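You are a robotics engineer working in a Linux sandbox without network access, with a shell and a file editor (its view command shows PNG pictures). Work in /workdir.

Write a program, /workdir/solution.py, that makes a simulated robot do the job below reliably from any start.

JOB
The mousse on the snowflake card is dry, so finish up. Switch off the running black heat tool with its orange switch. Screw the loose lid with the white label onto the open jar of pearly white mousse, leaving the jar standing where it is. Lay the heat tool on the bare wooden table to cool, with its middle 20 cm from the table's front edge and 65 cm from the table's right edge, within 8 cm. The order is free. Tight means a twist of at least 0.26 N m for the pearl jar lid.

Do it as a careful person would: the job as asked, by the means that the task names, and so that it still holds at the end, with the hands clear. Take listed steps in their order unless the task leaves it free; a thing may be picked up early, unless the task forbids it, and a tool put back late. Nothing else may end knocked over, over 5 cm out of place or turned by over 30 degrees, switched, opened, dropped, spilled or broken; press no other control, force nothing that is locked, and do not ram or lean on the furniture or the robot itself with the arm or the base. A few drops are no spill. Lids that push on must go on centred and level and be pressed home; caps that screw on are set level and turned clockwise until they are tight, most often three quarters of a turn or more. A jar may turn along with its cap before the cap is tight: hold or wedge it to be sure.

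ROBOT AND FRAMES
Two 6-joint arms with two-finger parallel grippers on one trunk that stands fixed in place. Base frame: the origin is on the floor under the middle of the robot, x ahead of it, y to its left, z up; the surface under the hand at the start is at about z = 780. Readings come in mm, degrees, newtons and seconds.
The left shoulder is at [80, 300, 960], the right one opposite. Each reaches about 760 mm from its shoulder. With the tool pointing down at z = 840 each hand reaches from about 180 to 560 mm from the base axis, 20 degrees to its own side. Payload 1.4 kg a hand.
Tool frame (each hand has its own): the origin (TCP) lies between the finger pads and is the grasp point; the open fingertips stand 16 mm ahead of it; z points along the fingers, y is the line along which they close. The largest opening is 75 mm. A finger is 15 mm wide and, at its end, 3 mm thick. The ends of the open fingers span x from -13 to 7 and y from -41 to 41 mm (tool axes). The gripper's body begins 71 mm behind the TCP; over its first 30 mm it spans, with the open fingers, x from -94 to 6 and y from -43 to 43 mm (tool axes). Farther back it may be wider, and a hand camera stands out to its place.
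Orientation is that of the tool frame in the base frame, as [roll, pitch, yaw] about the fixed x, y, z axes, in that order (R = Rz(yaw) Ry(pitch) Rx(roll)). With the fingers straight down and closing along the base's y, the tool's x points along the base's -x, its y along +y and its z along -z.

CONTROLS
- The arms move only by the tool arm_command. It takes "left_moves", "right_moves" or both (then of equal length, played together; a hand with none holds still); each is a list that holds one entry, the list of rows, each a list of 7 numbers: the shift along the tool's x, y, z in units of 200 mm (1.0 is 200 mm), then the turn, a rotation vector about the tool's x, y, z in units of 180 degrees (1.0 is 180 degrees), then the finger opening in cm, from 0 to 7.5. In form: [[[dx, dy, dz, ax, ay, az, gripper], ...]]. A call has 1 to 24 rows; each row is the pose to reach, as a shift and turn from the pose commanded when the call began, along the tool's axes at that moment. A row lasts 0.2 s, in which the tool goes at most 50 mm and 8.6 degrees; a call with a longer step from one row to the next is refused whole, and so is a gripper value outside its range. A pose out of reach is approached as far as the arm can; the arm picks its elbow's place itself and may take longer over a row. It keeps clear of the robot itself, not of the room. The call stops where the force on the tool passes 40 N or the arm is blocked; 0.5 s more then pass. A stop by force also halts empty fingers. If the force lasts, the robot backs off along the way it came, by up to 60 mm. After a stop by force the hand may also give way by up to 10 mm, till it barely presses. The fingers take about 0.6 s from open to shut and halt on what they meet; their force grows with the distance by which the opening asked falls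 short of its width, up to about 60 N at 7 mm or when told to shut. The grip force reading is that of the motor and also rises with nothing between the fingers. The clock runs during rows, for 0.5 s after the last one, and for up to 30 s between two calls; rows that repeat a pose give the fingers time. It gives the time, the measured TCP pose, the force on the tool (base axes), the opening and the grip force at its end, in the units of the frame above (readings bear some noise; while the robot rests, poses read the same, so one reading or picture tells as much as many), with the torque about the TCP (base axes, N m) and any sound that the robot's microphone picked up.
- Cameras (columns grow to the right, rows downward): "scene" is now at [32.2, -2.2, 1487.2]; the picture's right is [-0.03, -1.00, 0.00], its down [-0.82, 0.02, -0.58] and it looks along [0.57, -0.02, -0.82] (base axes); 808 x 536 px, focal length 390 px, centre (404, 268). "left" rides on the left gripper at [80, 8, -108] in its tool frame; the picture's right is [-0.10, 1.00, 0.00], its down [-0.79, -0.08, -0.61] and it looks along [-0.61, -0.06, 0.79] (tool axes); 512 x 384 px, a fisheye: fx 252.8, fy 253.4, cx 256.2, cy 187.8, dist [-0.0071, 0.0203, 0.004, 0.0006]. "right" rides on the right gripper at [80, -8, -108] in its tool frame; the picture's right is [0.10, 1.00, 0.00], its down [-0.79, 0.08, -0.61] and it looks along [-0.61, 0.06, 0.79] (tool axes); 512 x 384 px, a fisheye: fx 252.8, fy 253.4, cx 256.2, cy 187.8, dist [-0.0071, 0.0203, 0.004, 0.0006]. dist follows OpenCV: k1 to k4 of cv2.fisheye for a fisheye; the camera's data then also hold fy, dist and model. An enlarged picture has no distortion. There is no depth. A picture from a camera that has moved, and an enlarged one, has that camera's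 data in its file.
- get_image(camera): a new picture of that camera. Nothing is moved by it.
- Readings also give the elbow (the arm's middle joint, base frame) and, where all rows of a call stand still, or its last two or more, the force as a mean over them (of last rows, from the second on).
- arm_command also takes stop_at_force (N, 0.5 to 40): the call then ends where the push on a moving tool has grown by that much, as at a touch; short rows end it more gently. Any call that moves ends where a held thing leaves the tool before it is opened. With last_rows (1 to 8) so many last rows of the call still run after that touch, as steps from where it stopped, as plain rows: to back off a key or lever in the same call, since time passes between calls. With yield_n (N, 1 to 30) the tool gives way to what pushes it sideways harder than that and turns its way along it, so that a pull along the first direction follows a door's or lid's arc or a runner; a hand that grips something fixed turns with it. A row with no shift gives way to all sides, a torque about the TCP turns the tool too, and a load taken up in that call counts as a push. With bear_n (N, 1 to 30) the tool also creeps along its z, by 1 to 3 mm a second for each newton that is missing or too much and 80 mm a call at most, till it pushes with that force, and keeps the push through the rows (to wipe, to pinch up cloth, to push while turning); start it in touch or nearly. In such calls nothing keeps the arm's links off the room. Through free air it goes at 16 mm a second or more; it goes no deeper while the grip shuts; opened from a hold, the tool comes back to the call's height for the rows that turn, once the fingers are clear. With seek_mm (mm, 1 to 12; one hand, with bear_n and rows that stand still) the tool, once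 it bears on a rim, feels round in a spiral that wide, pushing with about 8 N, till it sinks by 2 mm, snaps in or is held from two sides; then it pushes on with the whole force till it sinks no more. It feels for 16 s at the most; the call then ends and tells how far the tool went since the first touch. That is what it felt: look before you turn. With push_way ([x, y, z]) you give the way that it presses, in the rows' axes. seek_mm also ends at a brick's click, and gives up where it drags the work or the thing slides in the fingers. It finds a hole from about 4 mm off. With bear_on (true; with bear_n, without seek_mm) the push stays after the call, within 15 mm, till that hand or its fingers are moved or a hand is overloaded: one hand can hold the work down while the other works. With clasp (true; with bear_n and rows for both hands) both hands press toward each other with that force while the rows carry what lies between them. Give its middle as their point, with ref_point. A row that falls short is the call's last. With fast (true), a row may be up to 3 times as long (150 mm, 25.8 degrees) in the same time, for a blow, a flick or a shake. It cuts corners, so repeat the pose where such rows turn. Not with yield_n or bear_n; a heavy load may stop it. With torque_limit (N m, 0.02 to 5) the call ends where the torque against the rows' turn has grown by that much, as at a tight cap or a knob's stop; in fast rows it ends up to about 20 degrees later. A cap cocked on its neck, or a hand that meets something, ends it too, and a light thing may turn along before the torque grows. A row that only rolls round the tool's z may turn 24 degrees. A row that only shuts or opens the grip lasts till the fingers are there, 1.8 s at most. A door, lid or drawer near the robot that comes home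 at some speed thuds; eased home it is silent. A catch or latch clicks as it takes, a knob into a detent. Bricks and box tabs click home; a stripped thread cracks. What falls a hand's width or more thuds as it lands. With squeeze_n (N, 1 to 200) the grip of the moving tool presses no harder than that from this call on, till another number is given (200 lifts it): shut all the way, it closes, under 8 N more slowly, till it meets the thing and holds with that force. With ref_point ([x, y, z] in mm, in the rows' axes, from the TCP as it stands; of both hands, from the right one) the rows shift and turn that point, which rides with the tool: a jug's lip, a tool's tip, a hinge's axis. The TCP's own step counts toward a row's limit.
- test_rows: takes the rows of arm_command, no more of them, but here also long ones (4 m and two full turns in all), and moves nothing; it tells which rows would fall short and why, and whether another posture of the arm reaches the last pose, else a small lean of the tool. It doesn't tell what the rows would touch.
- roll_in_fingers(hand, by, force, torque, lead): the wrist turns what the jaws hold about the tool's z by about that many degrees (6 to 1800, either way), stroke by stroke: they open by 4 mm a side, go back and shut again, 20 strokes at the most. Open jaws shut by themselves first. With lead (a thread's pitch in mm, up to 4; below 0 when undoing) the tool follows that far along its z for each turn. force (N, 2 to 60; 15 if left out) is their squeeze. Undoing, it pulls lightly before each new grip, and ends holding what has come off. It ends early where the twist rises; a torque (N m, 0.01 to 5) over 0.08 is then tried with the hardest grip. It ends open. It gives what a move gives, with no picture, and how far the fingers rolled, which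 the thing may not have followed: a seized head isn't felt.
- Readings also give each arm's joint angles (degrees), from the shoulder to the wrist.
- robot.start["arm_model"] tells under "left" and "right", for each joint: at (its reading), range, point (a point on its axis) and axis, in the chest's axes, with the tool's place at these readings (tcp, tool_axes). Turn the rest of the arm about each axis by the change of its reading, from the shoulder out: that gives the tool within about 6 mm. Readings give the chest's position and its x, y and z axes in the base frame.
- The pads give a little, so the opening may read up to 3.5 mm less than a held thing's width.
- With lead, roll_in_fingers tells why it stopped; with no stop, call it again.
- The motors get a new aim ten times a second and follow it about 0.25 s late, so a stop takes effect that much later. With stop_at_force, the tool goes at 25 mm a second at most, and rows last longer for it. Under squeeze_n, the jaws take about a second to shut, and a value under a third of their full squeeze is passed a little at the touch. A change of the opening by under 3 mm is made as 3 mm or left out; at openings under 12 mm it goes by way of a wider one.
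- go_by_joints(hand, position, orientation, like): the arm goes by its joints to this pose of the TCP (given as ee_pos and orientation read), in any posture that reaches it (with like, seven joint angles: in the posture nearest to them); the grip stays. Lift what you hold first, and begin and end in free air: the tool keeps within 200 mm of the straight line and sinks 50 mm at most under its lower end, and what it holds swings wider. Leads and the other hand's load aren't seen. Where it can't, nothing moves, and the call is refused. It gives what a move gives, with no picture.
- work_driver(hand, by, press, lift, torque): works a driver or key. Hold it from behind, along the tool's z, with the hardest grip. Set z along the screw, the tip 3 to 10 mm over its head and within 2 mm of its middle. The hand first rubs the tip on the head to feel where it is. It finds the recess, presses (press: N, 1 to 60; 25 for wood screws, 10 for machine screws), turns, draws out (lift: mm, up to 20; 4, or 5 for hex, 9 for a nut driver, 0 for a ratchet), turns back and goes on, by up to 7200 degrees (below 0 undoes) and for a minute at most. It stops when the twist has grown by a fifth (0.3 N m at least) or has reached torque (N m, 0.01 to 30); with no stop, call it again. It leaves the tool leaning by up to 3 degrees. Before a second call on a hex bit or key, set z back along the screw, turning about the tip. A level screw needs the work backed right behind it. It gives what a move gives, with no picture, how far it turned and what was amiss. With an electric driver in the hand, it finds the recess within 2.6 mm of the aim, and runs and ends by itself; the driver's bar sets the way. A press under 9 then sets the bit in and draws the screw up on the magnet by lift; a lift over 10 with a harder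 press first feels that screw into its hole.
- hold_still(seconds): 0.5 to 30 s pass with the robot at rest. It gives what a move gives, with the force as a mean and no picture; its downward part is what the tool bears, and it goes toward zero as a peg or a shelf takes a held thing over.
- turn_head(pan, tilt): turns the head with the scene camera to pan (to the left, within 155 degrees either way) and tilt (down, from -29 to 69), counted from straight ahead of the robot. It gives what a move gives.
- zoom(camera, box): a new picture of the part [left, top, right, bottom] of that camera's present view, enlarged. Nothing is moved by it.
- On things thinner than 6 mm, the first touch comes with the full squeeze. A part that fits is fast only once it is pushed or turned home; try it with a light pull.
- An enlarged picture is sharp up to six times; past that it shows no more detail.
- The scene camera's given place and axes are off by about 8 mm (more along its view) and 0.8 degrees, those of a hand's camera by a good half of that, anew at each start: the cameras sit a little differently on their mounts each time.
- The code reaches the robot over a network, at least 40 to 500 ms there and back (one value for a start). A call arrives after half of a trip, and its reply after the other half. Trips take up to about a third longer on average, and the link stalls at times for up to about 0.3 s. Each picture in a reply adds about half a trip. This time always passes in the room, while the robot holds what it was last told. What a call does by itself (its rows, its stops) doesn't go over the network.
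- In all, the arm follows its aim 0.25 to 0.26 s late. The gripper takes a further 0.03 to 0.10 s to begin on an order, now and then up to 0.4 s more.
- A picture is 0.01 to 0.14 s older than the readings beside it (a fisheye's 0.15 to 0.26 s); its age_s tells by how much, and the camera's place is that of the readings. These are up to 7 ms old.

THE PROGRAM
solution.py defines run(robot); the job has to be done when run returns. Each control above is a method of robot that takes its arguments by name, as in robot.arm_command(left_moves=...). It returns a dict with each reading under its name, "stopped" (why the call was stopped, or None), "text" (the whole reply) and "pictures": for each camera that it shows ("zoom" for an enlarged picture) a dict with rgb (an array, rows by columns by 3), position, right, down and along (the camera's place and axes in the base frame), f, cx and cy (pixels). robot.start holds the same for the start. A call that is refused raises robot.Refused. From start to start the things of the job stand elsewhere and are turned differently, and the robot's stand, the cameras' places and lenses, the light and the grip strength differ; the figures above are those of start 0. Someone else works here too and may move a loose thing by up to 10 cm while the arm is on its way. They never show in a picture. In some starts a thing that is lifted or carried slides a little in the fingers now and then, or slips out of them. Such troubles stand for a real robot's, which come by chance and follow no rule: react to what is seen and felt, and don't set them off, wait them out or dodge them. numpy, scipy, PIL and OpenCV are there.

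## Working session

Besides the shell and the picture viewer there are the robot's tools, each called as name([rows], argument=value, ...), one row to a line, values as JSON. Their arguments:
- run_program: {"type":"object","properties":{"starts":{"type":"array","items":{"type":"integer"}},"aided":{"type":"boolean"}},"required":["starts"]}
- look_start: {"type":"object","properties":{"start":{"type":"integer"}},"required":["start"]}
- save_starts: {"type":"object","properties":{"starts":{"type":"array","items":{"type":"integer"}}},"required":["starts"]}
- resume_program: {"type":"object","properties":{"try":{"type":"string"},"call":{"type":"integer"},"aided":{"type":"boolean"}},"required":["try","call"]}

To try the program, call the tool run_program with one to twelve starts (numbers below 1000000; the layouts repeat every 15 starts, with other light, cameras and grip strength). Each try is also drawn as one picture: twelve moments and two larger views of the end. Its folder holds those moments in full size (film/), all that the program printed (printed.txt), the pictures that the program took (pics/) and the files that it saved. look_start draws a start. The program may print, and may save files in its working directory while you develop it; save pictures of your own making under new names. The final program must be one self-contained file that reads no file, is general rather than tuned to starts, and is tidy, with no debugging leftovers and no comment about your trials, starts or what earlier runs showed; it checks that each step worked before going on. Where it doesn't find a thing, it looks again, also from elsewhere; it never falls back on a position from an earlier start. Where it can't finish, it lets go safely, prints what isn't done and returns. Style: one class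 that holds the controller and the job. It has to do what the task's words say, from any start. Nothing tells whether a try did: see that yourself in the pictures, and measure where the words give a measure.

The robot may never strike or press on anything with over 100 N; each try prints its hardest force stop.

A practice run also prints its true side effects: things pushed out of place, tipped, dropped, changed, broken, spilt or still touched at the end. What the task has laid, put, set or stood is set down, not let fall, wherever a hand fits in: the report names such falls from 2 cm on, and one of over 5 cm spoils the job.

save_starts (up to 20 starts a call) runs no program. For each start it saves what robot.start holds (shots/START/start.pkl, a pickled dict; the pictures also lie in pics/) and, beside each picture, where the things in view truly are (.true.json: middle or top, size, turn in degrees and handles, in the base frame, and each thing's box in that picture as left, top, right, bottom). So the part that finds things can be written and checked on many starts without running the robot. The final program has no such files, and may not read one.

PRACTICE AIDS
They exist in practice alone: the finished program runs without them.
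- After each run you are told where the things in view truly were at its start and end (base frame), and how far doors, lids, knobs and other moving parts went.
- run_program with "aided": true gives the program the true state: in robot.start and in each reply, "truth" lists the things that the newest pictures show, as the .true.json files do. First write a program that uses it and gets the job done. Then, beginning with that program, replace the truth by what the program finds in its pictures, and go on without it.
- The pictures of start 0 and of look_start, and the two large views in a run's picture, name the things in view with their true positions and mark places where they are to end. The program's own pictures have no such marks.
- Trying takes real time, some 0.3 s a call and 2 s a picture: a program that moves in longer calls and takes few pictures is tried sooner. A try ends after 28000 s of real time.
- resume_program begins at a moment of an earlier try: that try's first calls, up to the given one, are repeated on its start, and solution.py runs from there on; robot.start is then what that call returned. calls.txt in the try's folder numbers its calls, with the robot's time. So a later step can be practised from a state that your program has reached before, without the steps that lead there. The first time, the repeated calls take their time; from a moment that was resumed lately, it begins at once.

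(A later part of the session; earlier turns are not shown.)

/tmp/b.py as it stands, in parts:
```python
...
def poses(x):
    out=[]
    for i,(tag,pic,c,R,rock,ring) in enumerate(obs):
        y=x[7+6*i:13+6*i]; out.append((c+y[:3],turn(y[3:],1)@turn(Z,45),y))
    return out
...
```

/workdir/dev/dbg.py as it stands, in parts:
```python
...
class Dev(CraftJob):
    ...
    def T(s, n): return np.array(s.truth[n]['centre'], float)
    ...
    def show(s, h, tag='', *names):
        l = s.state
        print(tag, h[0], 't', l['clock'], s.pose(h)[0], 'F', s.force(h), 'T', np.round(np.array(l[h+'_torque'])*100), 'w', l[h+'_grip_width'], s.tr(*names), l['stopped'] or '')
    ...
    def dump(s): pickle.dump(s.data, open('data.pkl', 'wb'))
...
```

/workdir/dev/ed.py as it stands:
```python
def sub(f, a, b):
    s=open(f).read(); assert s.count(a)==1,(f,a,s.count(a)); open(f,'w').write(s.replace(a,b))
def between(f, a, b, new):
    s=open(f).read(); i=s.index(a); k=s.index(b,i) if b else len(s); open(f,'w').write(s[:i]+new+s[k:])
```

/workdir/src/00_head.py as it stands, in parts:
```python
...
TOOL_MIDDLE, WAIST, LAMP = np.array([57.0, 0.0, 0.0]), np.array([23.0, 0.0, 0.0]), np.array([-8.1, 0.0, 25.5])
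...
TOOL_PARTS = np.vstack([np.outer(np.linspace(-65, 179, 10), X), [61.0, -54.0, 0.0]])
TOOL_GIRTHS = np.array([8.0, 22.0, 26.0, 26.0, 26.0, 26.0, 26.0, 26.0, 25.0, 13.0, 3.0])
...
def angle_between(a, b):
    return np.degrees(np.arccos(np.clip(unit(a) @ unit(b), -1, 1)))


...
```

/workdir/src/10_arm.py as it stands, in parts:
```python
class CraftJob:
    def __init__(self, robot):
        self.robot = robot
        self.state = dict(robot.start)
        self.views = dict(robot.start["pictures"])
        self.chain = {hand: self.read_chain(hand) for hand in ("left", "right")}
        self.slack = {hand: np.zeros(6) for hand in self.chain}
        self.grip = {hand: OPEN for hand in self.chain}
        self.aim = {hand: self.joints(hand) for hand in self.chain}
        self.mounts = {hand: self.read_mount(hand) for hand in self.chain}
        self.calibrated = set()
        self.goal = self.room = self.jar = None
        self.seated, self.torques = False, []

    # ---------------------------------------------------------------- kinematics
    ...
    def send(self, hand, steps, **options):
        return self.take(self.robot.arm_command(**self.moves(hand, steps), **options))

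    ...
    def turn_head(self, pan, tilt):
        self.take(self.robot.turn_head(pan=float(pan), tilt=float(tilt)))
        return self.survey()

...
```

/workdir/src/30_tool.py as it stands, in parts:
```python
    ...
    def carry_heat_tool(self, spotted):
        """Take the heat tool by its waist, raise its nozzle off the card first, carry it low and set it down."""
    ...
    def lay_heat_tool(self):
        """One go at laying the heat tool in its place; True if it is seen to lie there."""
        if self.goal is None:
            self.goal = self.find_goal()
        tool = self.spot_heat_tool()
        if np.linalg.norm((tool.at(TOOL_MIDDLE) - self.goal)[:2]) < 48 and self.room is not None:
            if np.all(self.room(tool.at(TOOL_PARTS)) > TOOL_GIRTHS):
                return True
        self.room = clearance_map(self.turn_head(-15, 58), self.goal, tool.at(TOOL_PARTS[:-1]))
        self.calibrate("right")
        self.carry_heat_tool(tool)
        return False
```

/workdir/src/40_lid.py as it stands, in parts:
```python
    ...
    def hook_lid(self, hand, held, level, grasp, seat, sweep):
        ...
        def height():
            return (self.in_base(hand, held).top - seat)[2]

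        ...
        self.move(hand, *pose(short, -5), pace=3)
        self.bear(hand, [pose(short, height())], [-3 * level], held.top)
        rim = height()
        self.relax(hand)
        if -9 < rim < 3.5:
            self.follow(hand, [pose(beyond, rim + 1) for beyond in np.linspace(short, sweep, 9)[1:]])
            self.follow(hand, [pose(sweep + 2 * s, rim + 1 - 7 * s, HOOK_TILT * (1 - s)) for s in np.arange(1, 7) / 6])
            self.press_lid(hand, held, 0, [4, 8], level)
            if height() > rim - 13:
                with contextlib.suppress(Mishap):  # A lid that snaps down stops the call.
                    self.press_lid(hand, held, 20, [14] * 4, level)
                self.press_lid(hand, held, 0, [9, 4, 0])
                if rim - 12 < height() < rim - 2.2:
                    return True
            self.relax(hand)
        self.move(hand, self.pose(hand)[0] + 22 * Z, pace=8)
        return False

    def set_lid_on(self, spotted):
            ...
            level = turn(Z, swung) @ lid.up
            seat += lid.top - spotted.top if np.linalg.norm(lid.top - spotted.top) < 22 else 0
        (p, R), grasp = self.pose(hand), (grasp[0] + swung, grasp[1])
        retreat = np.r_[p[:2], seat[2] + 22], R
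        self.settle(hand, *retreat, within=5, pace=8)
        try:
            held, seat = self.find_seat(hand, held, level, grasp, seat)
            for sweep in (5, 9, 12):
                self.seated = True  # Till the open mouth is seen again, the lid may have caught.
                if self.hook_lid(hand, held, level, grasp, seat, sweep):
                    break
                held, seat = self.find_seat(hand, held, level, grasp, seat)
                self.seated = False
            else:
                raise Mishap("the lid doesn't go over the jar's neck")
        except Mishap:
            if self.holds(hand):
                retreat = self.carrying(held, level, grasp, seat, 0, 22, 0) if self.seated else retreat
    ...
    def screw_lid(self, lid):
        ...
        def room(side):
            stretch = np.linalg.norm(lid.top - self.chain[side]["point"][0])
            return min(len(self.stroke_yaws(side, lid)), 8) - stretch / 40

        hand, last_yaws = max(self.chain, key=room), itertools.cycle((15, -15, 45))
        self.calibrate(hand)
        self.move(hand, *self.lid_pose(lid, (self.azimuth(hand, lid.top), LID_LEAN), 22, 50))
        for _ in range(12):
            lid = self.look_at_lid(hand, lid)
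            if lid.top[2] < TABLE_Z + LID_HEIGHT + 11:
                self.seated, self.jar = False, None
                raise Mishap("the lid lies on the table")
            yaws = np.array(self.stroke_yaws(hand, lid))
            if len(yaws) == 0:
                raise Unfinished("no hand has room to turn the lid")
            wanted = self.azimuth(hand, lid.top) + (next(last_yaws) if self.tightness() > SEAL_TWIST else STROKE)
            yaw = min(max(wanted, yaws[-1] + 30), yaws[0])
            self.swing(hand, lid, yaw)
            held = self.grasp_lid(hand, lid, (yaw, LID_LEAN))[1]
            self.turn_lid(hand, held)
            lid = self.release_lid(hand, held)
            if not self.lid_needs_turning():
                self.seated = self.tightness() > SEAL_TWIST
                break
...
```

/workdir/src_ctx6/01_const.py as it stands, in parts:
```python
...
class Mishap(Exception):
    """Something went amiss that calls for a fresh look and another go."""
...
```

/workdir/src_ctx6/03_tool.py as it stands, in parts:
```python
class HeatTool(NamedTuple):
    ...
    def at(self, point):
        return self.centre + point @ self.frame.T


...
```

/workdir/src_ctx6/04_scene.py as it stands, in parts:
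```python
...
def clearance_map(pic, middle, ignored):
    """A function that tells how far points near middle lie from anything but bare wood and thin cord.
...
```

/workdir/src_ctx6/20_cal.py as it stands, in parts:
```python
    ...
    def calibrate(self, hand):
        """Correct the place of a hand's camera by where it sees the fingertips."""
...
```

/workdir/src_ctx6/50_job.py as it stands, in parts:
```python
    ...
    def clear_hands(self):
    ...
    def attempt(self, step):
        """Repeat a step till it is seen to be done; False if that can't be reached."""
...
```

run_program(starts=[61235,104674], aided=true)

```text
start 61235: the program ran to its end; ended at 107 s after 66 calls; force stops 0; side effects: none; picture: runs/047_start61235/film.png
truly, at the start (base frame, mm): heat tool switch middle [517.0, -103.0, 841.0], turned to 14.0 degrees (shut 0.0, open 14.0); pearl mousse jar middle [348.0, 41.0, 795.0], turned -45.0 degrees; heat tool middle [541.0, -78.0, 813.0], turned 45.0 degrees; craft table middle [602.0, 0.0, 390.0], turned -90.0 degrees; plain teal card middle [495.0, 385.0, 780.0], its own corners [[436.0, 451.0, 780.0], [446.0, 311.0, 780.0], [554.0, 319.0, 780.0], [544.0, 459.0, 780.0]], 100% lying open; pearl jar lid middle [340.0, 160.0, 787.0], turned -90.0 degrees; craft spatula middle [300.0, 404.0, 786.0], turned -90.0 degrees; heat tool cord middle [555.0, -409.0, 788.0]; right tape strip middle [583.0, -132.0, 789.0], turned -90.0 degrees; white card middle [630.0, 390.0, 780.0], its own corners [[582.0, 464.0, 780.0], [570.0, 325.0, 780.0], [678.0, 316.0, 780.0], [690.0, 455.0, 780.0]], 100% lying open; wire stand middle [582.0, -102.0, 813.0], turned to 0.0 degrees (shut 0.0, open 65.0); snowflake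 stencil middle [577.0, -57.0, 787.0], turned -84.0 degrees; heat tool plug middle [580.0, -575.0, 828.0], turned -90.0 degrees; left tape strip middle [543.0, 4.0, 789.0], turned -90.0 degrees; teal snowflake card middle [612.0, 46.0, 787.0], its own corners [[525.0, 62.0, 787.0], [618.0, -43.0, 788.0], [698.0, 29.0, 787.0], [606.0, 134.0, 787.0]], 100% lying open; brown gift tag middle [750.0, 370.0, 781.0], turned -82.0 degrees
truly, at the end (base frame, mm): heat tool switch middle [360.0, -219.0, 834.0], turned to 14.0 degrees (shut 0.0, open 14.0); pearl mousse jar middle [348.0, 41.0, 795.0], turned -45.0 degrees; heat tool middle [357.0, -184.0, 806.0], turned 93.0 degrees; craft table middle [602.0, 0.0, 390.0], turned -90.0 degrees; craft spatula middle [300.0, 404.0, 786.0], turned -90.0 degrees; plain teal card middle [495.0, 385.0, 780.0], its own corners [[436.0, 451.0, 780.0], [446.0, 311.0, 780.0], [554.0, 319.0, 780.0], [544.0, 459.0, 780.0]], 100% lying open; pearl jar lid middle [340.0, 160.0, 787.0], turned -90.0 degrees; wire stand middle [402.0, -170.0, 804.0], turned to 0.0 degrees (shut 0.0, open 65.0); heat tool cord middle [554.0, -447.0, 787.0]; heat tool plug middle [580.0, -575.0, 828.0], turned -90.0 degrees; white card middle [630.0, 390.0, 780.0], its own corners [[582.0, 464.0, 780.0], [570.0, 325.0, 780.0], [678.0, 316.0, 780.0], [690.0, 455.0, 780.0]], 100% lying open; cotton rag middle [545.0, 696.0, 781.0], its own corners [[427.0, 809.0, 781.0], [428.0, 593.0, 781.0], [647.0, 592.0, 781.0], [647.0, 807.0, 782.0]], 100% lying open; right tape strip middle [591.0, -131.0, 789.0], turned -89.0 degrees
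truly, parts that move: heat tool switch turns from 0 (shut) to 14 (open) degrees: 14 at the start, 14 to 14 on the way, 14 at the end; wire stand turns from 0 (shut) to 65 (open) degrees: 0 at the start, 0 to 0 on the way, 0 at the end
Trouble: the right hand was stopped: stopped in row 6 (right hand): the held thing left the tool; the commanded pose is now the measured one
carry r t 70.5 [ 503.8 -118.4  833.3] F [ 3.7  2.3 -4.9] T [-11.   1. -10.] w 51.4 tool [523, -92, 834] 51.0 6 cord [555, -414, 788] None  
      ff 50.0
carry r t 72.0 [ 485.9 -132.2  832.3] F [ 4.7  2.2 -4.1] T [-15.  10.  -9.] w 51.4 tool [503, -105, 834] 56.0 6 cord [554, -420, 788] None  
      ff 50.0
carry r t 73.5 [ 470.  -145.5  833.1] F [ 7.5  2.2 -4.7] T [-10.   5.  -7.] w 51.4 tool [485, -116, 834] 61.0 6 cord [554, -425, 788] None  
      ff 50.1
carry r t 75.0 [ 452.1 -158.2  832.1] F [ 3.9  2.  -4.1] T [-12.   1.  -8.] w 51.4 tool [464, -128, 833] 66.0 6 cord [553, -430, 788] None  
      ff 49.9
carry r t 76.4 [ 435.1 -170.8  832.7] F [ 4.1  2.1 -4.6] T [-10.   2.  -8.] w 51.4 tool [444, -140, 834] 71.0 6 cord [553, -434, 789] None  
      ff 50.4
carry r t 78.0 [ 420.  -183.1  833.1] F [ 3.3  0.  -4.3] T [-14.   1.  -7.] w 51.4 tool [426, -152, 835] 77.0 6 cord [553, -438, 789] None  
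      ff 49.9
carry r t 79.5 [ 403.5 -194.8  834. ] F [ 3.6  1.1 -3.5] T [-16.   4.  -8.] w 51.4 tool [406, -162, 833] 82.0 3 cord [553, -441, 790] None  
      ff 50.0
carry r t 81.0 [ 387.  -205.5  834.9] F [ 4.1  1.4 -3.7] T [-14.   1.  -5.] w 51.4 tool [386, -173, 834] 88.0 3 cord [553, -444, 790] None  
      ff 50.0
carry r t 82.5 [ 369.3 -216.9  834.7] F [ 2.9  0.2 -4.6] T [-16.  -3.  -6.] w 51.4 tool [365, -185, 835] 93.0 3 cord [554, -446, 790] None  
      ff 49.9
carry r t 83.8 [ 360.7 -221.7  835. ] F [ 4.8 -1.  -4.4] T [-8.  0.  0.] w 51.4 tool [355, -190, 835] 96.0 3 cord [554, -447, 790] None  
      ff 50.0
The result True

start 104674: the program ran to its end; ended at 61 s after 48 calls; force stops 0; side effects: none; picture: runs/047_start104674/film.png
truly, at the start (base frame, mm): heat tool switch middle [567.0, -103.0, 841.0], turned to 14.0 degrees (shut 0.0, open 14.0); pearl mousse jar middle [365.0, 16.0, 795.0], turned -141.0 degrees; heat tool middle [591.0, -78.0, 813.0], turned 45.0 degrees; craft table middle [652.0, 0.0, 390.0], turned -90.0 degrees; pearl jar lid middle [390.0, 160.0, 787.0], turned -90.0 degrees; craft spatula middle [350.0, 404.0, 786.0], turned -90.0 degrees; plain teal card middle [545.0, 385.0, 780.0], its own corners [[486.0, 451.0, 780.0], [496.0, 311.0, 780.0], [604.0, 319.0, 780.0], [594.0, 459.0, 780.0]], 100% lying open; heat tool cord middle [605.0, -409.0, 788.0]; right tape strip middle [633.0, -132.0, 789.0], turned -90.0 degrees; white card middle [680.0, 390.0, 780.0], its own corners [[632.0, 464.0, 780.0], [620.0, 325.0, 780.0], [728.0, 316.0, 780.0], [740.0, 455.0, 780.0]], 100% lying open; wire stand middle [632.0, -102.0, 813.0], turned to 0.0 degrees (shut 0.0, open 65.0); snowflake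 stencil middle [627.0, -57.0, 787.0], turned -84.0 degrees; heat tool plug middle [630.0, -575.0, 828.0], turned -90.0 degrees; left tape strip middle [593.0, 4.0, 789.0], turned -90.0 degrees; teal snowflake card middle [662.0, 46.0, 787.0], its own corners [[575.0, 62.0, 787.0], [668.0, -43.0, 788.0], [748.0, 29.0, 787.0], [656.0, 134.0, 787.0]], 100% lying open; far tape strip middle [713.0, -35.0, 789.0], turned -90.0 degrees
truly, at the end (base frame, mm): heat tool switch middle [380.0, -252.0, 834.0], turned to 14.0 degrees (shut 0.0, open 14.0); pearl mousse jar middle [365.0, 16.0, 795.0], turned -141.0 degrees; heat tool middle [392.0, -219.0, 806.0], turned 70.0 degrees; craft table middle [652.0, 0.0, 390.0], turned -90.0 degrees; craft spatula middle [350.0, 404.0, 786.0], turned -90.0 degrees; wire stand middle [438.0, -224.0, 806.0], turned to 0.0 degrees (shut 0.0, open 65.0); pearl jar lid middle [390.0, 160.0, 787.0], turned -90.0 degrees; plain teal card middle [545.0, 385.0, 780.0], its own corners [[486.0, 451.0, 780.0], [496.0, 311.0, 780.0], [604.0, 319.0, 780.0], [594.0, 459.0, 780.0]], 100% lying open; heat tool cord middle [568.0, -449.0, 788.0]; heat tool plug middle [630.0, -575.0, 828.0], turned -90.0 degrees; white card middle [680.0, 390.0, 780.0], its own corners [[632.0, 464.0, 780.0], [620.0, 325.0, 780.0], [728.0, 316.0, 780.0], [740.0, 455.0, 780.0]], 100% lying open
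truly, parts that move: heat tool switch turns from 0 (shut) to 14 (open) degrees: 14 at the start, 14 to 14 on the way, 14 at the end; wire stand turns from 0 (shut) to 65 (open) degrees: 0 at the start, 0 to 0 on the way, 0 at the end
carry r t 30.7 [ 543.4 -114.2  837.5] F [ 5.1  1.8 -3.5] T [-12.   6.  -4.] w 51.7 tool [564, -93, 831] 47.0 2 cord [602, -412, 789] None  
      ff 50.8
carry r t 31.9 [ 528.2 -128.9  839.5] F [ 5.8  1.9 -4.8] T [-9.  5. -3.] w 51.7 tool [548, -107, 834] 50.0 2 cord [601, -417, 789] None  
      ff 51.2
carry r t 33.1 [ 509.3 -144.5  838.4] F [ 4.7  0.9 -3.2] T [-6. 14. -3.] w 51.7 tool [528, -122, 833] 52.0 2 cord [599, -421, 789] None  
      ff 51.3
carry r t 34.4 [ 493.9 -159.5  839.9] F [ 4.7  1.6 -4.7] T [-10.   3.  -5.] w 51.7 tool [511, -135, 835] 54.0 2 cord [597, -426, 789] None  
      ff 50.9
carry r t 35.6 [ 475.7 -174.5  839.7] F [ 5.5  0.9 -4. ] T [-12.   2.  -2.] w 51.7 tool [492, -150, 835] 56.0 3 cord [594, -430, 789] None  
      ff 50.5
carry r t 36.8 [ 458.1 -188.6  840.4] F [ 4.4  1.1 -2.5] T [-13.   4.  -5.] w 51.7 tool [473, -163, 836] 59.0 2 cord [591, -433, 789] None  
      ff 50.5
carry r t 38.0 [ 441.1 -203.1  839.5] F [ 4.7  1.2 -3.4] T [-12.   3.  -1.] w 51.7 tool [455, -176, 836] 61.0 3 cord [588, -437, 789] None  
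      ff 50.7
carry r t 39.2 [ 420.2 -217.7  838.9] F [ 4.5 -0.4 -4.2] T [-9.  3. -1.] w 51.7 tool [433, -190, 835] 63.0 3 cord [582, -440, 789] None  
      ff 50.9
carry r t 40.4 [ 403.7 -232.6  839.3] F [ 5.2 -0.4 -4.8] T [-13.  -1.  -1.] w 51.7 tool [415, -204, 836] 66.0 3 cord [578, -443, 789] None  
      ff 50.8
carry r t 41.6 [ 386.8 -247.7  838.4] F [ 4.8 -0.3 -3.2] T [-14.   1.   2.] w 51.7 tool [396, -218, 836] 69.0 3 cord [573, -446, 789] None  
      ff 50.8
carry r t 42.6 [ 377.8 -254.4  839.5] F [ 4.2  0.5 -4.8] T [-16.   0.  -2.] w 51.7 tool [387, -224, 837] 69.0 3 cord [568, -448, 789] None  
      ff 51.0
The result True
```

```bash
cd /workdir && python3 - <<'EOF'
import re,glob
for f in sorted(glob.glob('runs/0[34]*/log.txt')):
    L=open(f).read().splitlines()
    for i,l in enumerate(L):
        if l.startswith('    offset') and i and L[i-1].startswith('    lid'):
            a=re.search(r'rel \[(.*?)\]',L[i-1])[1]; b=re.search(r'held \[(.*?)\] \[(.*?)\]',l)
            d=[float(y)-float(x) for x,y in zip(a.split(),b[1].split())]
            print(f.split('/')[1], [round(v,1) for v in d], b[2], end=' | ')
    print()
EOF
```

```text
030_start12 [-0.1, -0.1, -0.1] -10.1   0.  | 
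030_start2 [0.0, 0.1, -0.1] -16.5   0.  | 
030_start8 [0.0, 0.2, -0.1] -10.   -0.2 | 
031_start12 [0.0, -0.1, -0.1] -10.1   0.4 | 
031_start14 [0.0, -0.2, 0.0] -9.6 -0.2 | 
031_start2 [0.0, 0.2, 0.0] -17.5   0.  | 
031_start8 [0.0, -0.1, -0.1] -10.1   0.1 | 
032_start10 [-0.1, 0.0, 0.0] -10.1  -0.1 | 032_start10 [-0.1, 0.1, -0.1] -8.2 -0.1 | 
032_start13 [-0.1, 0.1, -0.1] -9.6  0.1 | 
032_start2 [0.1, 0.2, 0.0] -17.    0.3 | 
032_start23 [0.1, -0.1, 0.0] -10.    0.1 | 
032_start7 [0.1, 0.1, 0.0] -9.5  0.  | 
035_start10 [0.1, 0.2, 0.0] -10.  -0. | 
035_start14 [0.1, 0.2, 0.0] -9.7 -0.1 | 
035_start8 [0.1, 0.1, 0.0] -9.9 -0.1 | 


038_start0 [-0.2, 0.1, -0.3] -9.4 -0.2 | 
038_start1 [0.1, 0.0, -0.1] -9.9 -0.  | 
038_start3 [0.1, 0.2, 0.0] -10.  -0. | 
038_start4 [0.1, -0.1, 0.0] -9.8  0.  | 
038_start5 [0.0, 0.1, -0.2] -9.9  0.3 | 
038_start6 [0.0, 0.2, -0.1] -9.4 -0.3 | 
039_start107 [0.1, 0.1, 0.0] -23.8  -0.1 | 
039_start112 [0.0, 0.0, 0.0] -9.7  0.5 | 
039_start113 [0.2, 0.0, 0.1] -10.4  -0.1 | 
039_start114 [0.2, -0.1, -0.1] -10.   0. | 
039_start115 [0.1, 0.1, 0.0] -9.8 -0.1 | 
039_start116 [0.2, 0.0, -0.2] -10.   -0.1 | 
039_start117 [0.1, 0.0, -0.1] -10.    0.2 | 
039_start118 [0.0, -0.1, -0.2] -9.8 -0.  | 
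039_start119 [0.1, 0.0, 0.0] -9.9 -0.3 | 
040_start104674 [0.0, 0.1, -0.1] -9.7  0.  | 
040_start11785 [0.1, -0.2, 0.0] -9.3  0.1 | 
040_start120896 [0.1, 0.0, -0.2] -9.9 -0.1 | 
040_start13907 [0.1, -0.2, 0.0] -16.9  -0.1 | 
040_start2015 [-0.1, -0.0, -0.2] -9.8  0.2 | 
040_start3112 [-0.3, 0.0, -0.4] -9.3  0.2 | 
040_start40433 [0.0, -0.1, 0.0] -10.  -0. | 
040_start5129 [0.1, 0.0, -0.2] -10.3   0.  | 
040_start61235 [0.1, 0.1, 0.0] -10.1  -0.2 | 
040_start7346 [0.0, 0.1, -0.2] -9.6  0.  | 
040_start81452 [0.0, 0.1, -0.1] -18.   -0.1 | 
040_start9563 [0.2, -0.1, 0.0] -9.9 -0.2 | 
043_start104674 [0.1, 0.1, -0.1] -9.8 -0.1 | 
043_start3112 [0.0, 0.1, -0.1] -9.9  0.  | 
043_start61235 [0.1, 0.0, 0.0] -9.6 -0.  | 
043_start81452 [-0.1, 0.0, -0.2] -17.9  -0.2 | 
044_start104674 [0.1, 0.0, 0.0] -10.3  -0.1 | 
044_start61235 [0.1, 0.0, 0.0] -9.8  0.1 | 
044_start81452 [0.1, -0.1, 0.0] -17.5   0.1 | 

045_start11 [0.0, 0.1, -0.1] -9.8  0.3 | 

045_start4 [0.0, 0.0, -0.1] -9.8 -0.2 | 
045_start5 [0.2, 0.2, 0.0] -9.8  0.  | 

045_start8 [0.1, -0.1, 0.0] -9.8 -0.4 | 045_start8 [-16.2, 0.5, 21.3] -25.   -0.4 | 
```

```bash
cd /workdir && cat > /tmp/ed4.py <<'EOF'
import sys; sys.path.insert(0,'dev')
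from ed import *
f='src/40_lid.py'
sub(f, """                self.seated = True  # Till the open mouth is seen again, the lid may have caught.
                if self.hook_lid""", """                if self.hook_lid""")
sub(f, """            if height() > rim - 13:
""", """            if height() > rim - 13:
                self.seated = True  # Till the open mouth is seen again, the lid may have caught.
""")
sub(f, """                raise Mishap("the lid lies on the table")
""", """                raise Mishap("the lid lies on the table")
            if angle_between(lid.up, Z) > 12:
                self.seated = False
                raise Mishap("the lid lies askew")
""")
f='src/30_tool.py'
between(f, "        if np.linalg.norm((tool.at(TOOL_MIDDLE) - self.goal)[:2]) < 48", None, """        if self.laid and np.linalg.norm((tool.at(TOOL_MIDDLE) - self.goal)[:2]) < 48:
            if np.all(self.room(tool.at(TOOL_PARTS)) > TOOL_GIRTHS):
                return True
        self.laid = False
        self.room = clearance_map(self.turn_head(-15, 58), self.goal, tool.at(TOOL_PARTS[:-1]))
        self.calibrate("right")
        self.carry_heat_tool(tool)
        self.laid = True
        return False
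""")
sub('src/10_arm.py', "        self.seated, self.torques = False, []\n", "        self.laid = self.seated = False\n        self.torques = []\n")
EOF
python3 /tmp/ed4.py
cat > dev/e24.py <<'EOF'
PLAN = {(348, 41): 0.0, (432, 69): 0.15, (477, 96): 0.3, (365, 16): 0.45, (413, -17): 0.6, (312, 26): 0.8, (277, 72): 0.95, (420, -60): 0.38}
class D2(Dev):
    plan = None
    def follow(s, hand, poses):
        import sys
        if sys._getframe(1).f_code.co_name != 'carry_heat_tool' or s.plan is None: return super().follow(hand, poses)
        super().follow(hand, poses[:int(s.plan * len(poses))]); s.plan = None
        s.show(hand, 'DROP', 'heat tool')
        s.grip[hand] = 7.5; s.send(hand, [(np.zeros(3), np.zeros(3))] * 3)
        s.show(hand, 'DROP done', 'heat tool')
        raise Mishap('emulated slip')
def run(robot):
    j = D2(robot); j.verbose = lambda n: 'relax' in n or ('carry_heat_tool' in n and 'home_in' not in n and 'park' not in n and 'set_down' not in n)
    j.plan = PLAN[tuple(int(v) for v in j.T('pearl mousse jar')[:2])]; print(j.plan)
    import contextlib, io
    out = io.StringIO()
    try:
        with contextlib.redirect_stdout(out): j.clear_hands(); print('The result', j.attempt(j.lay_heat_tool), j.attempt(j.switch_off))
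    finally:
        open('log.txt', 'w').write(out.getvalue()); j.dump()
        print('\n'.join(l[:200] for l in out.getvalue().splitlines() if l.startswith(('Trouble', 'While', 'Not', 'The', '   grasp', 'DROP'))))
EOF
dev/mk.sh dev/e24.py
```

```text
(no output)
```

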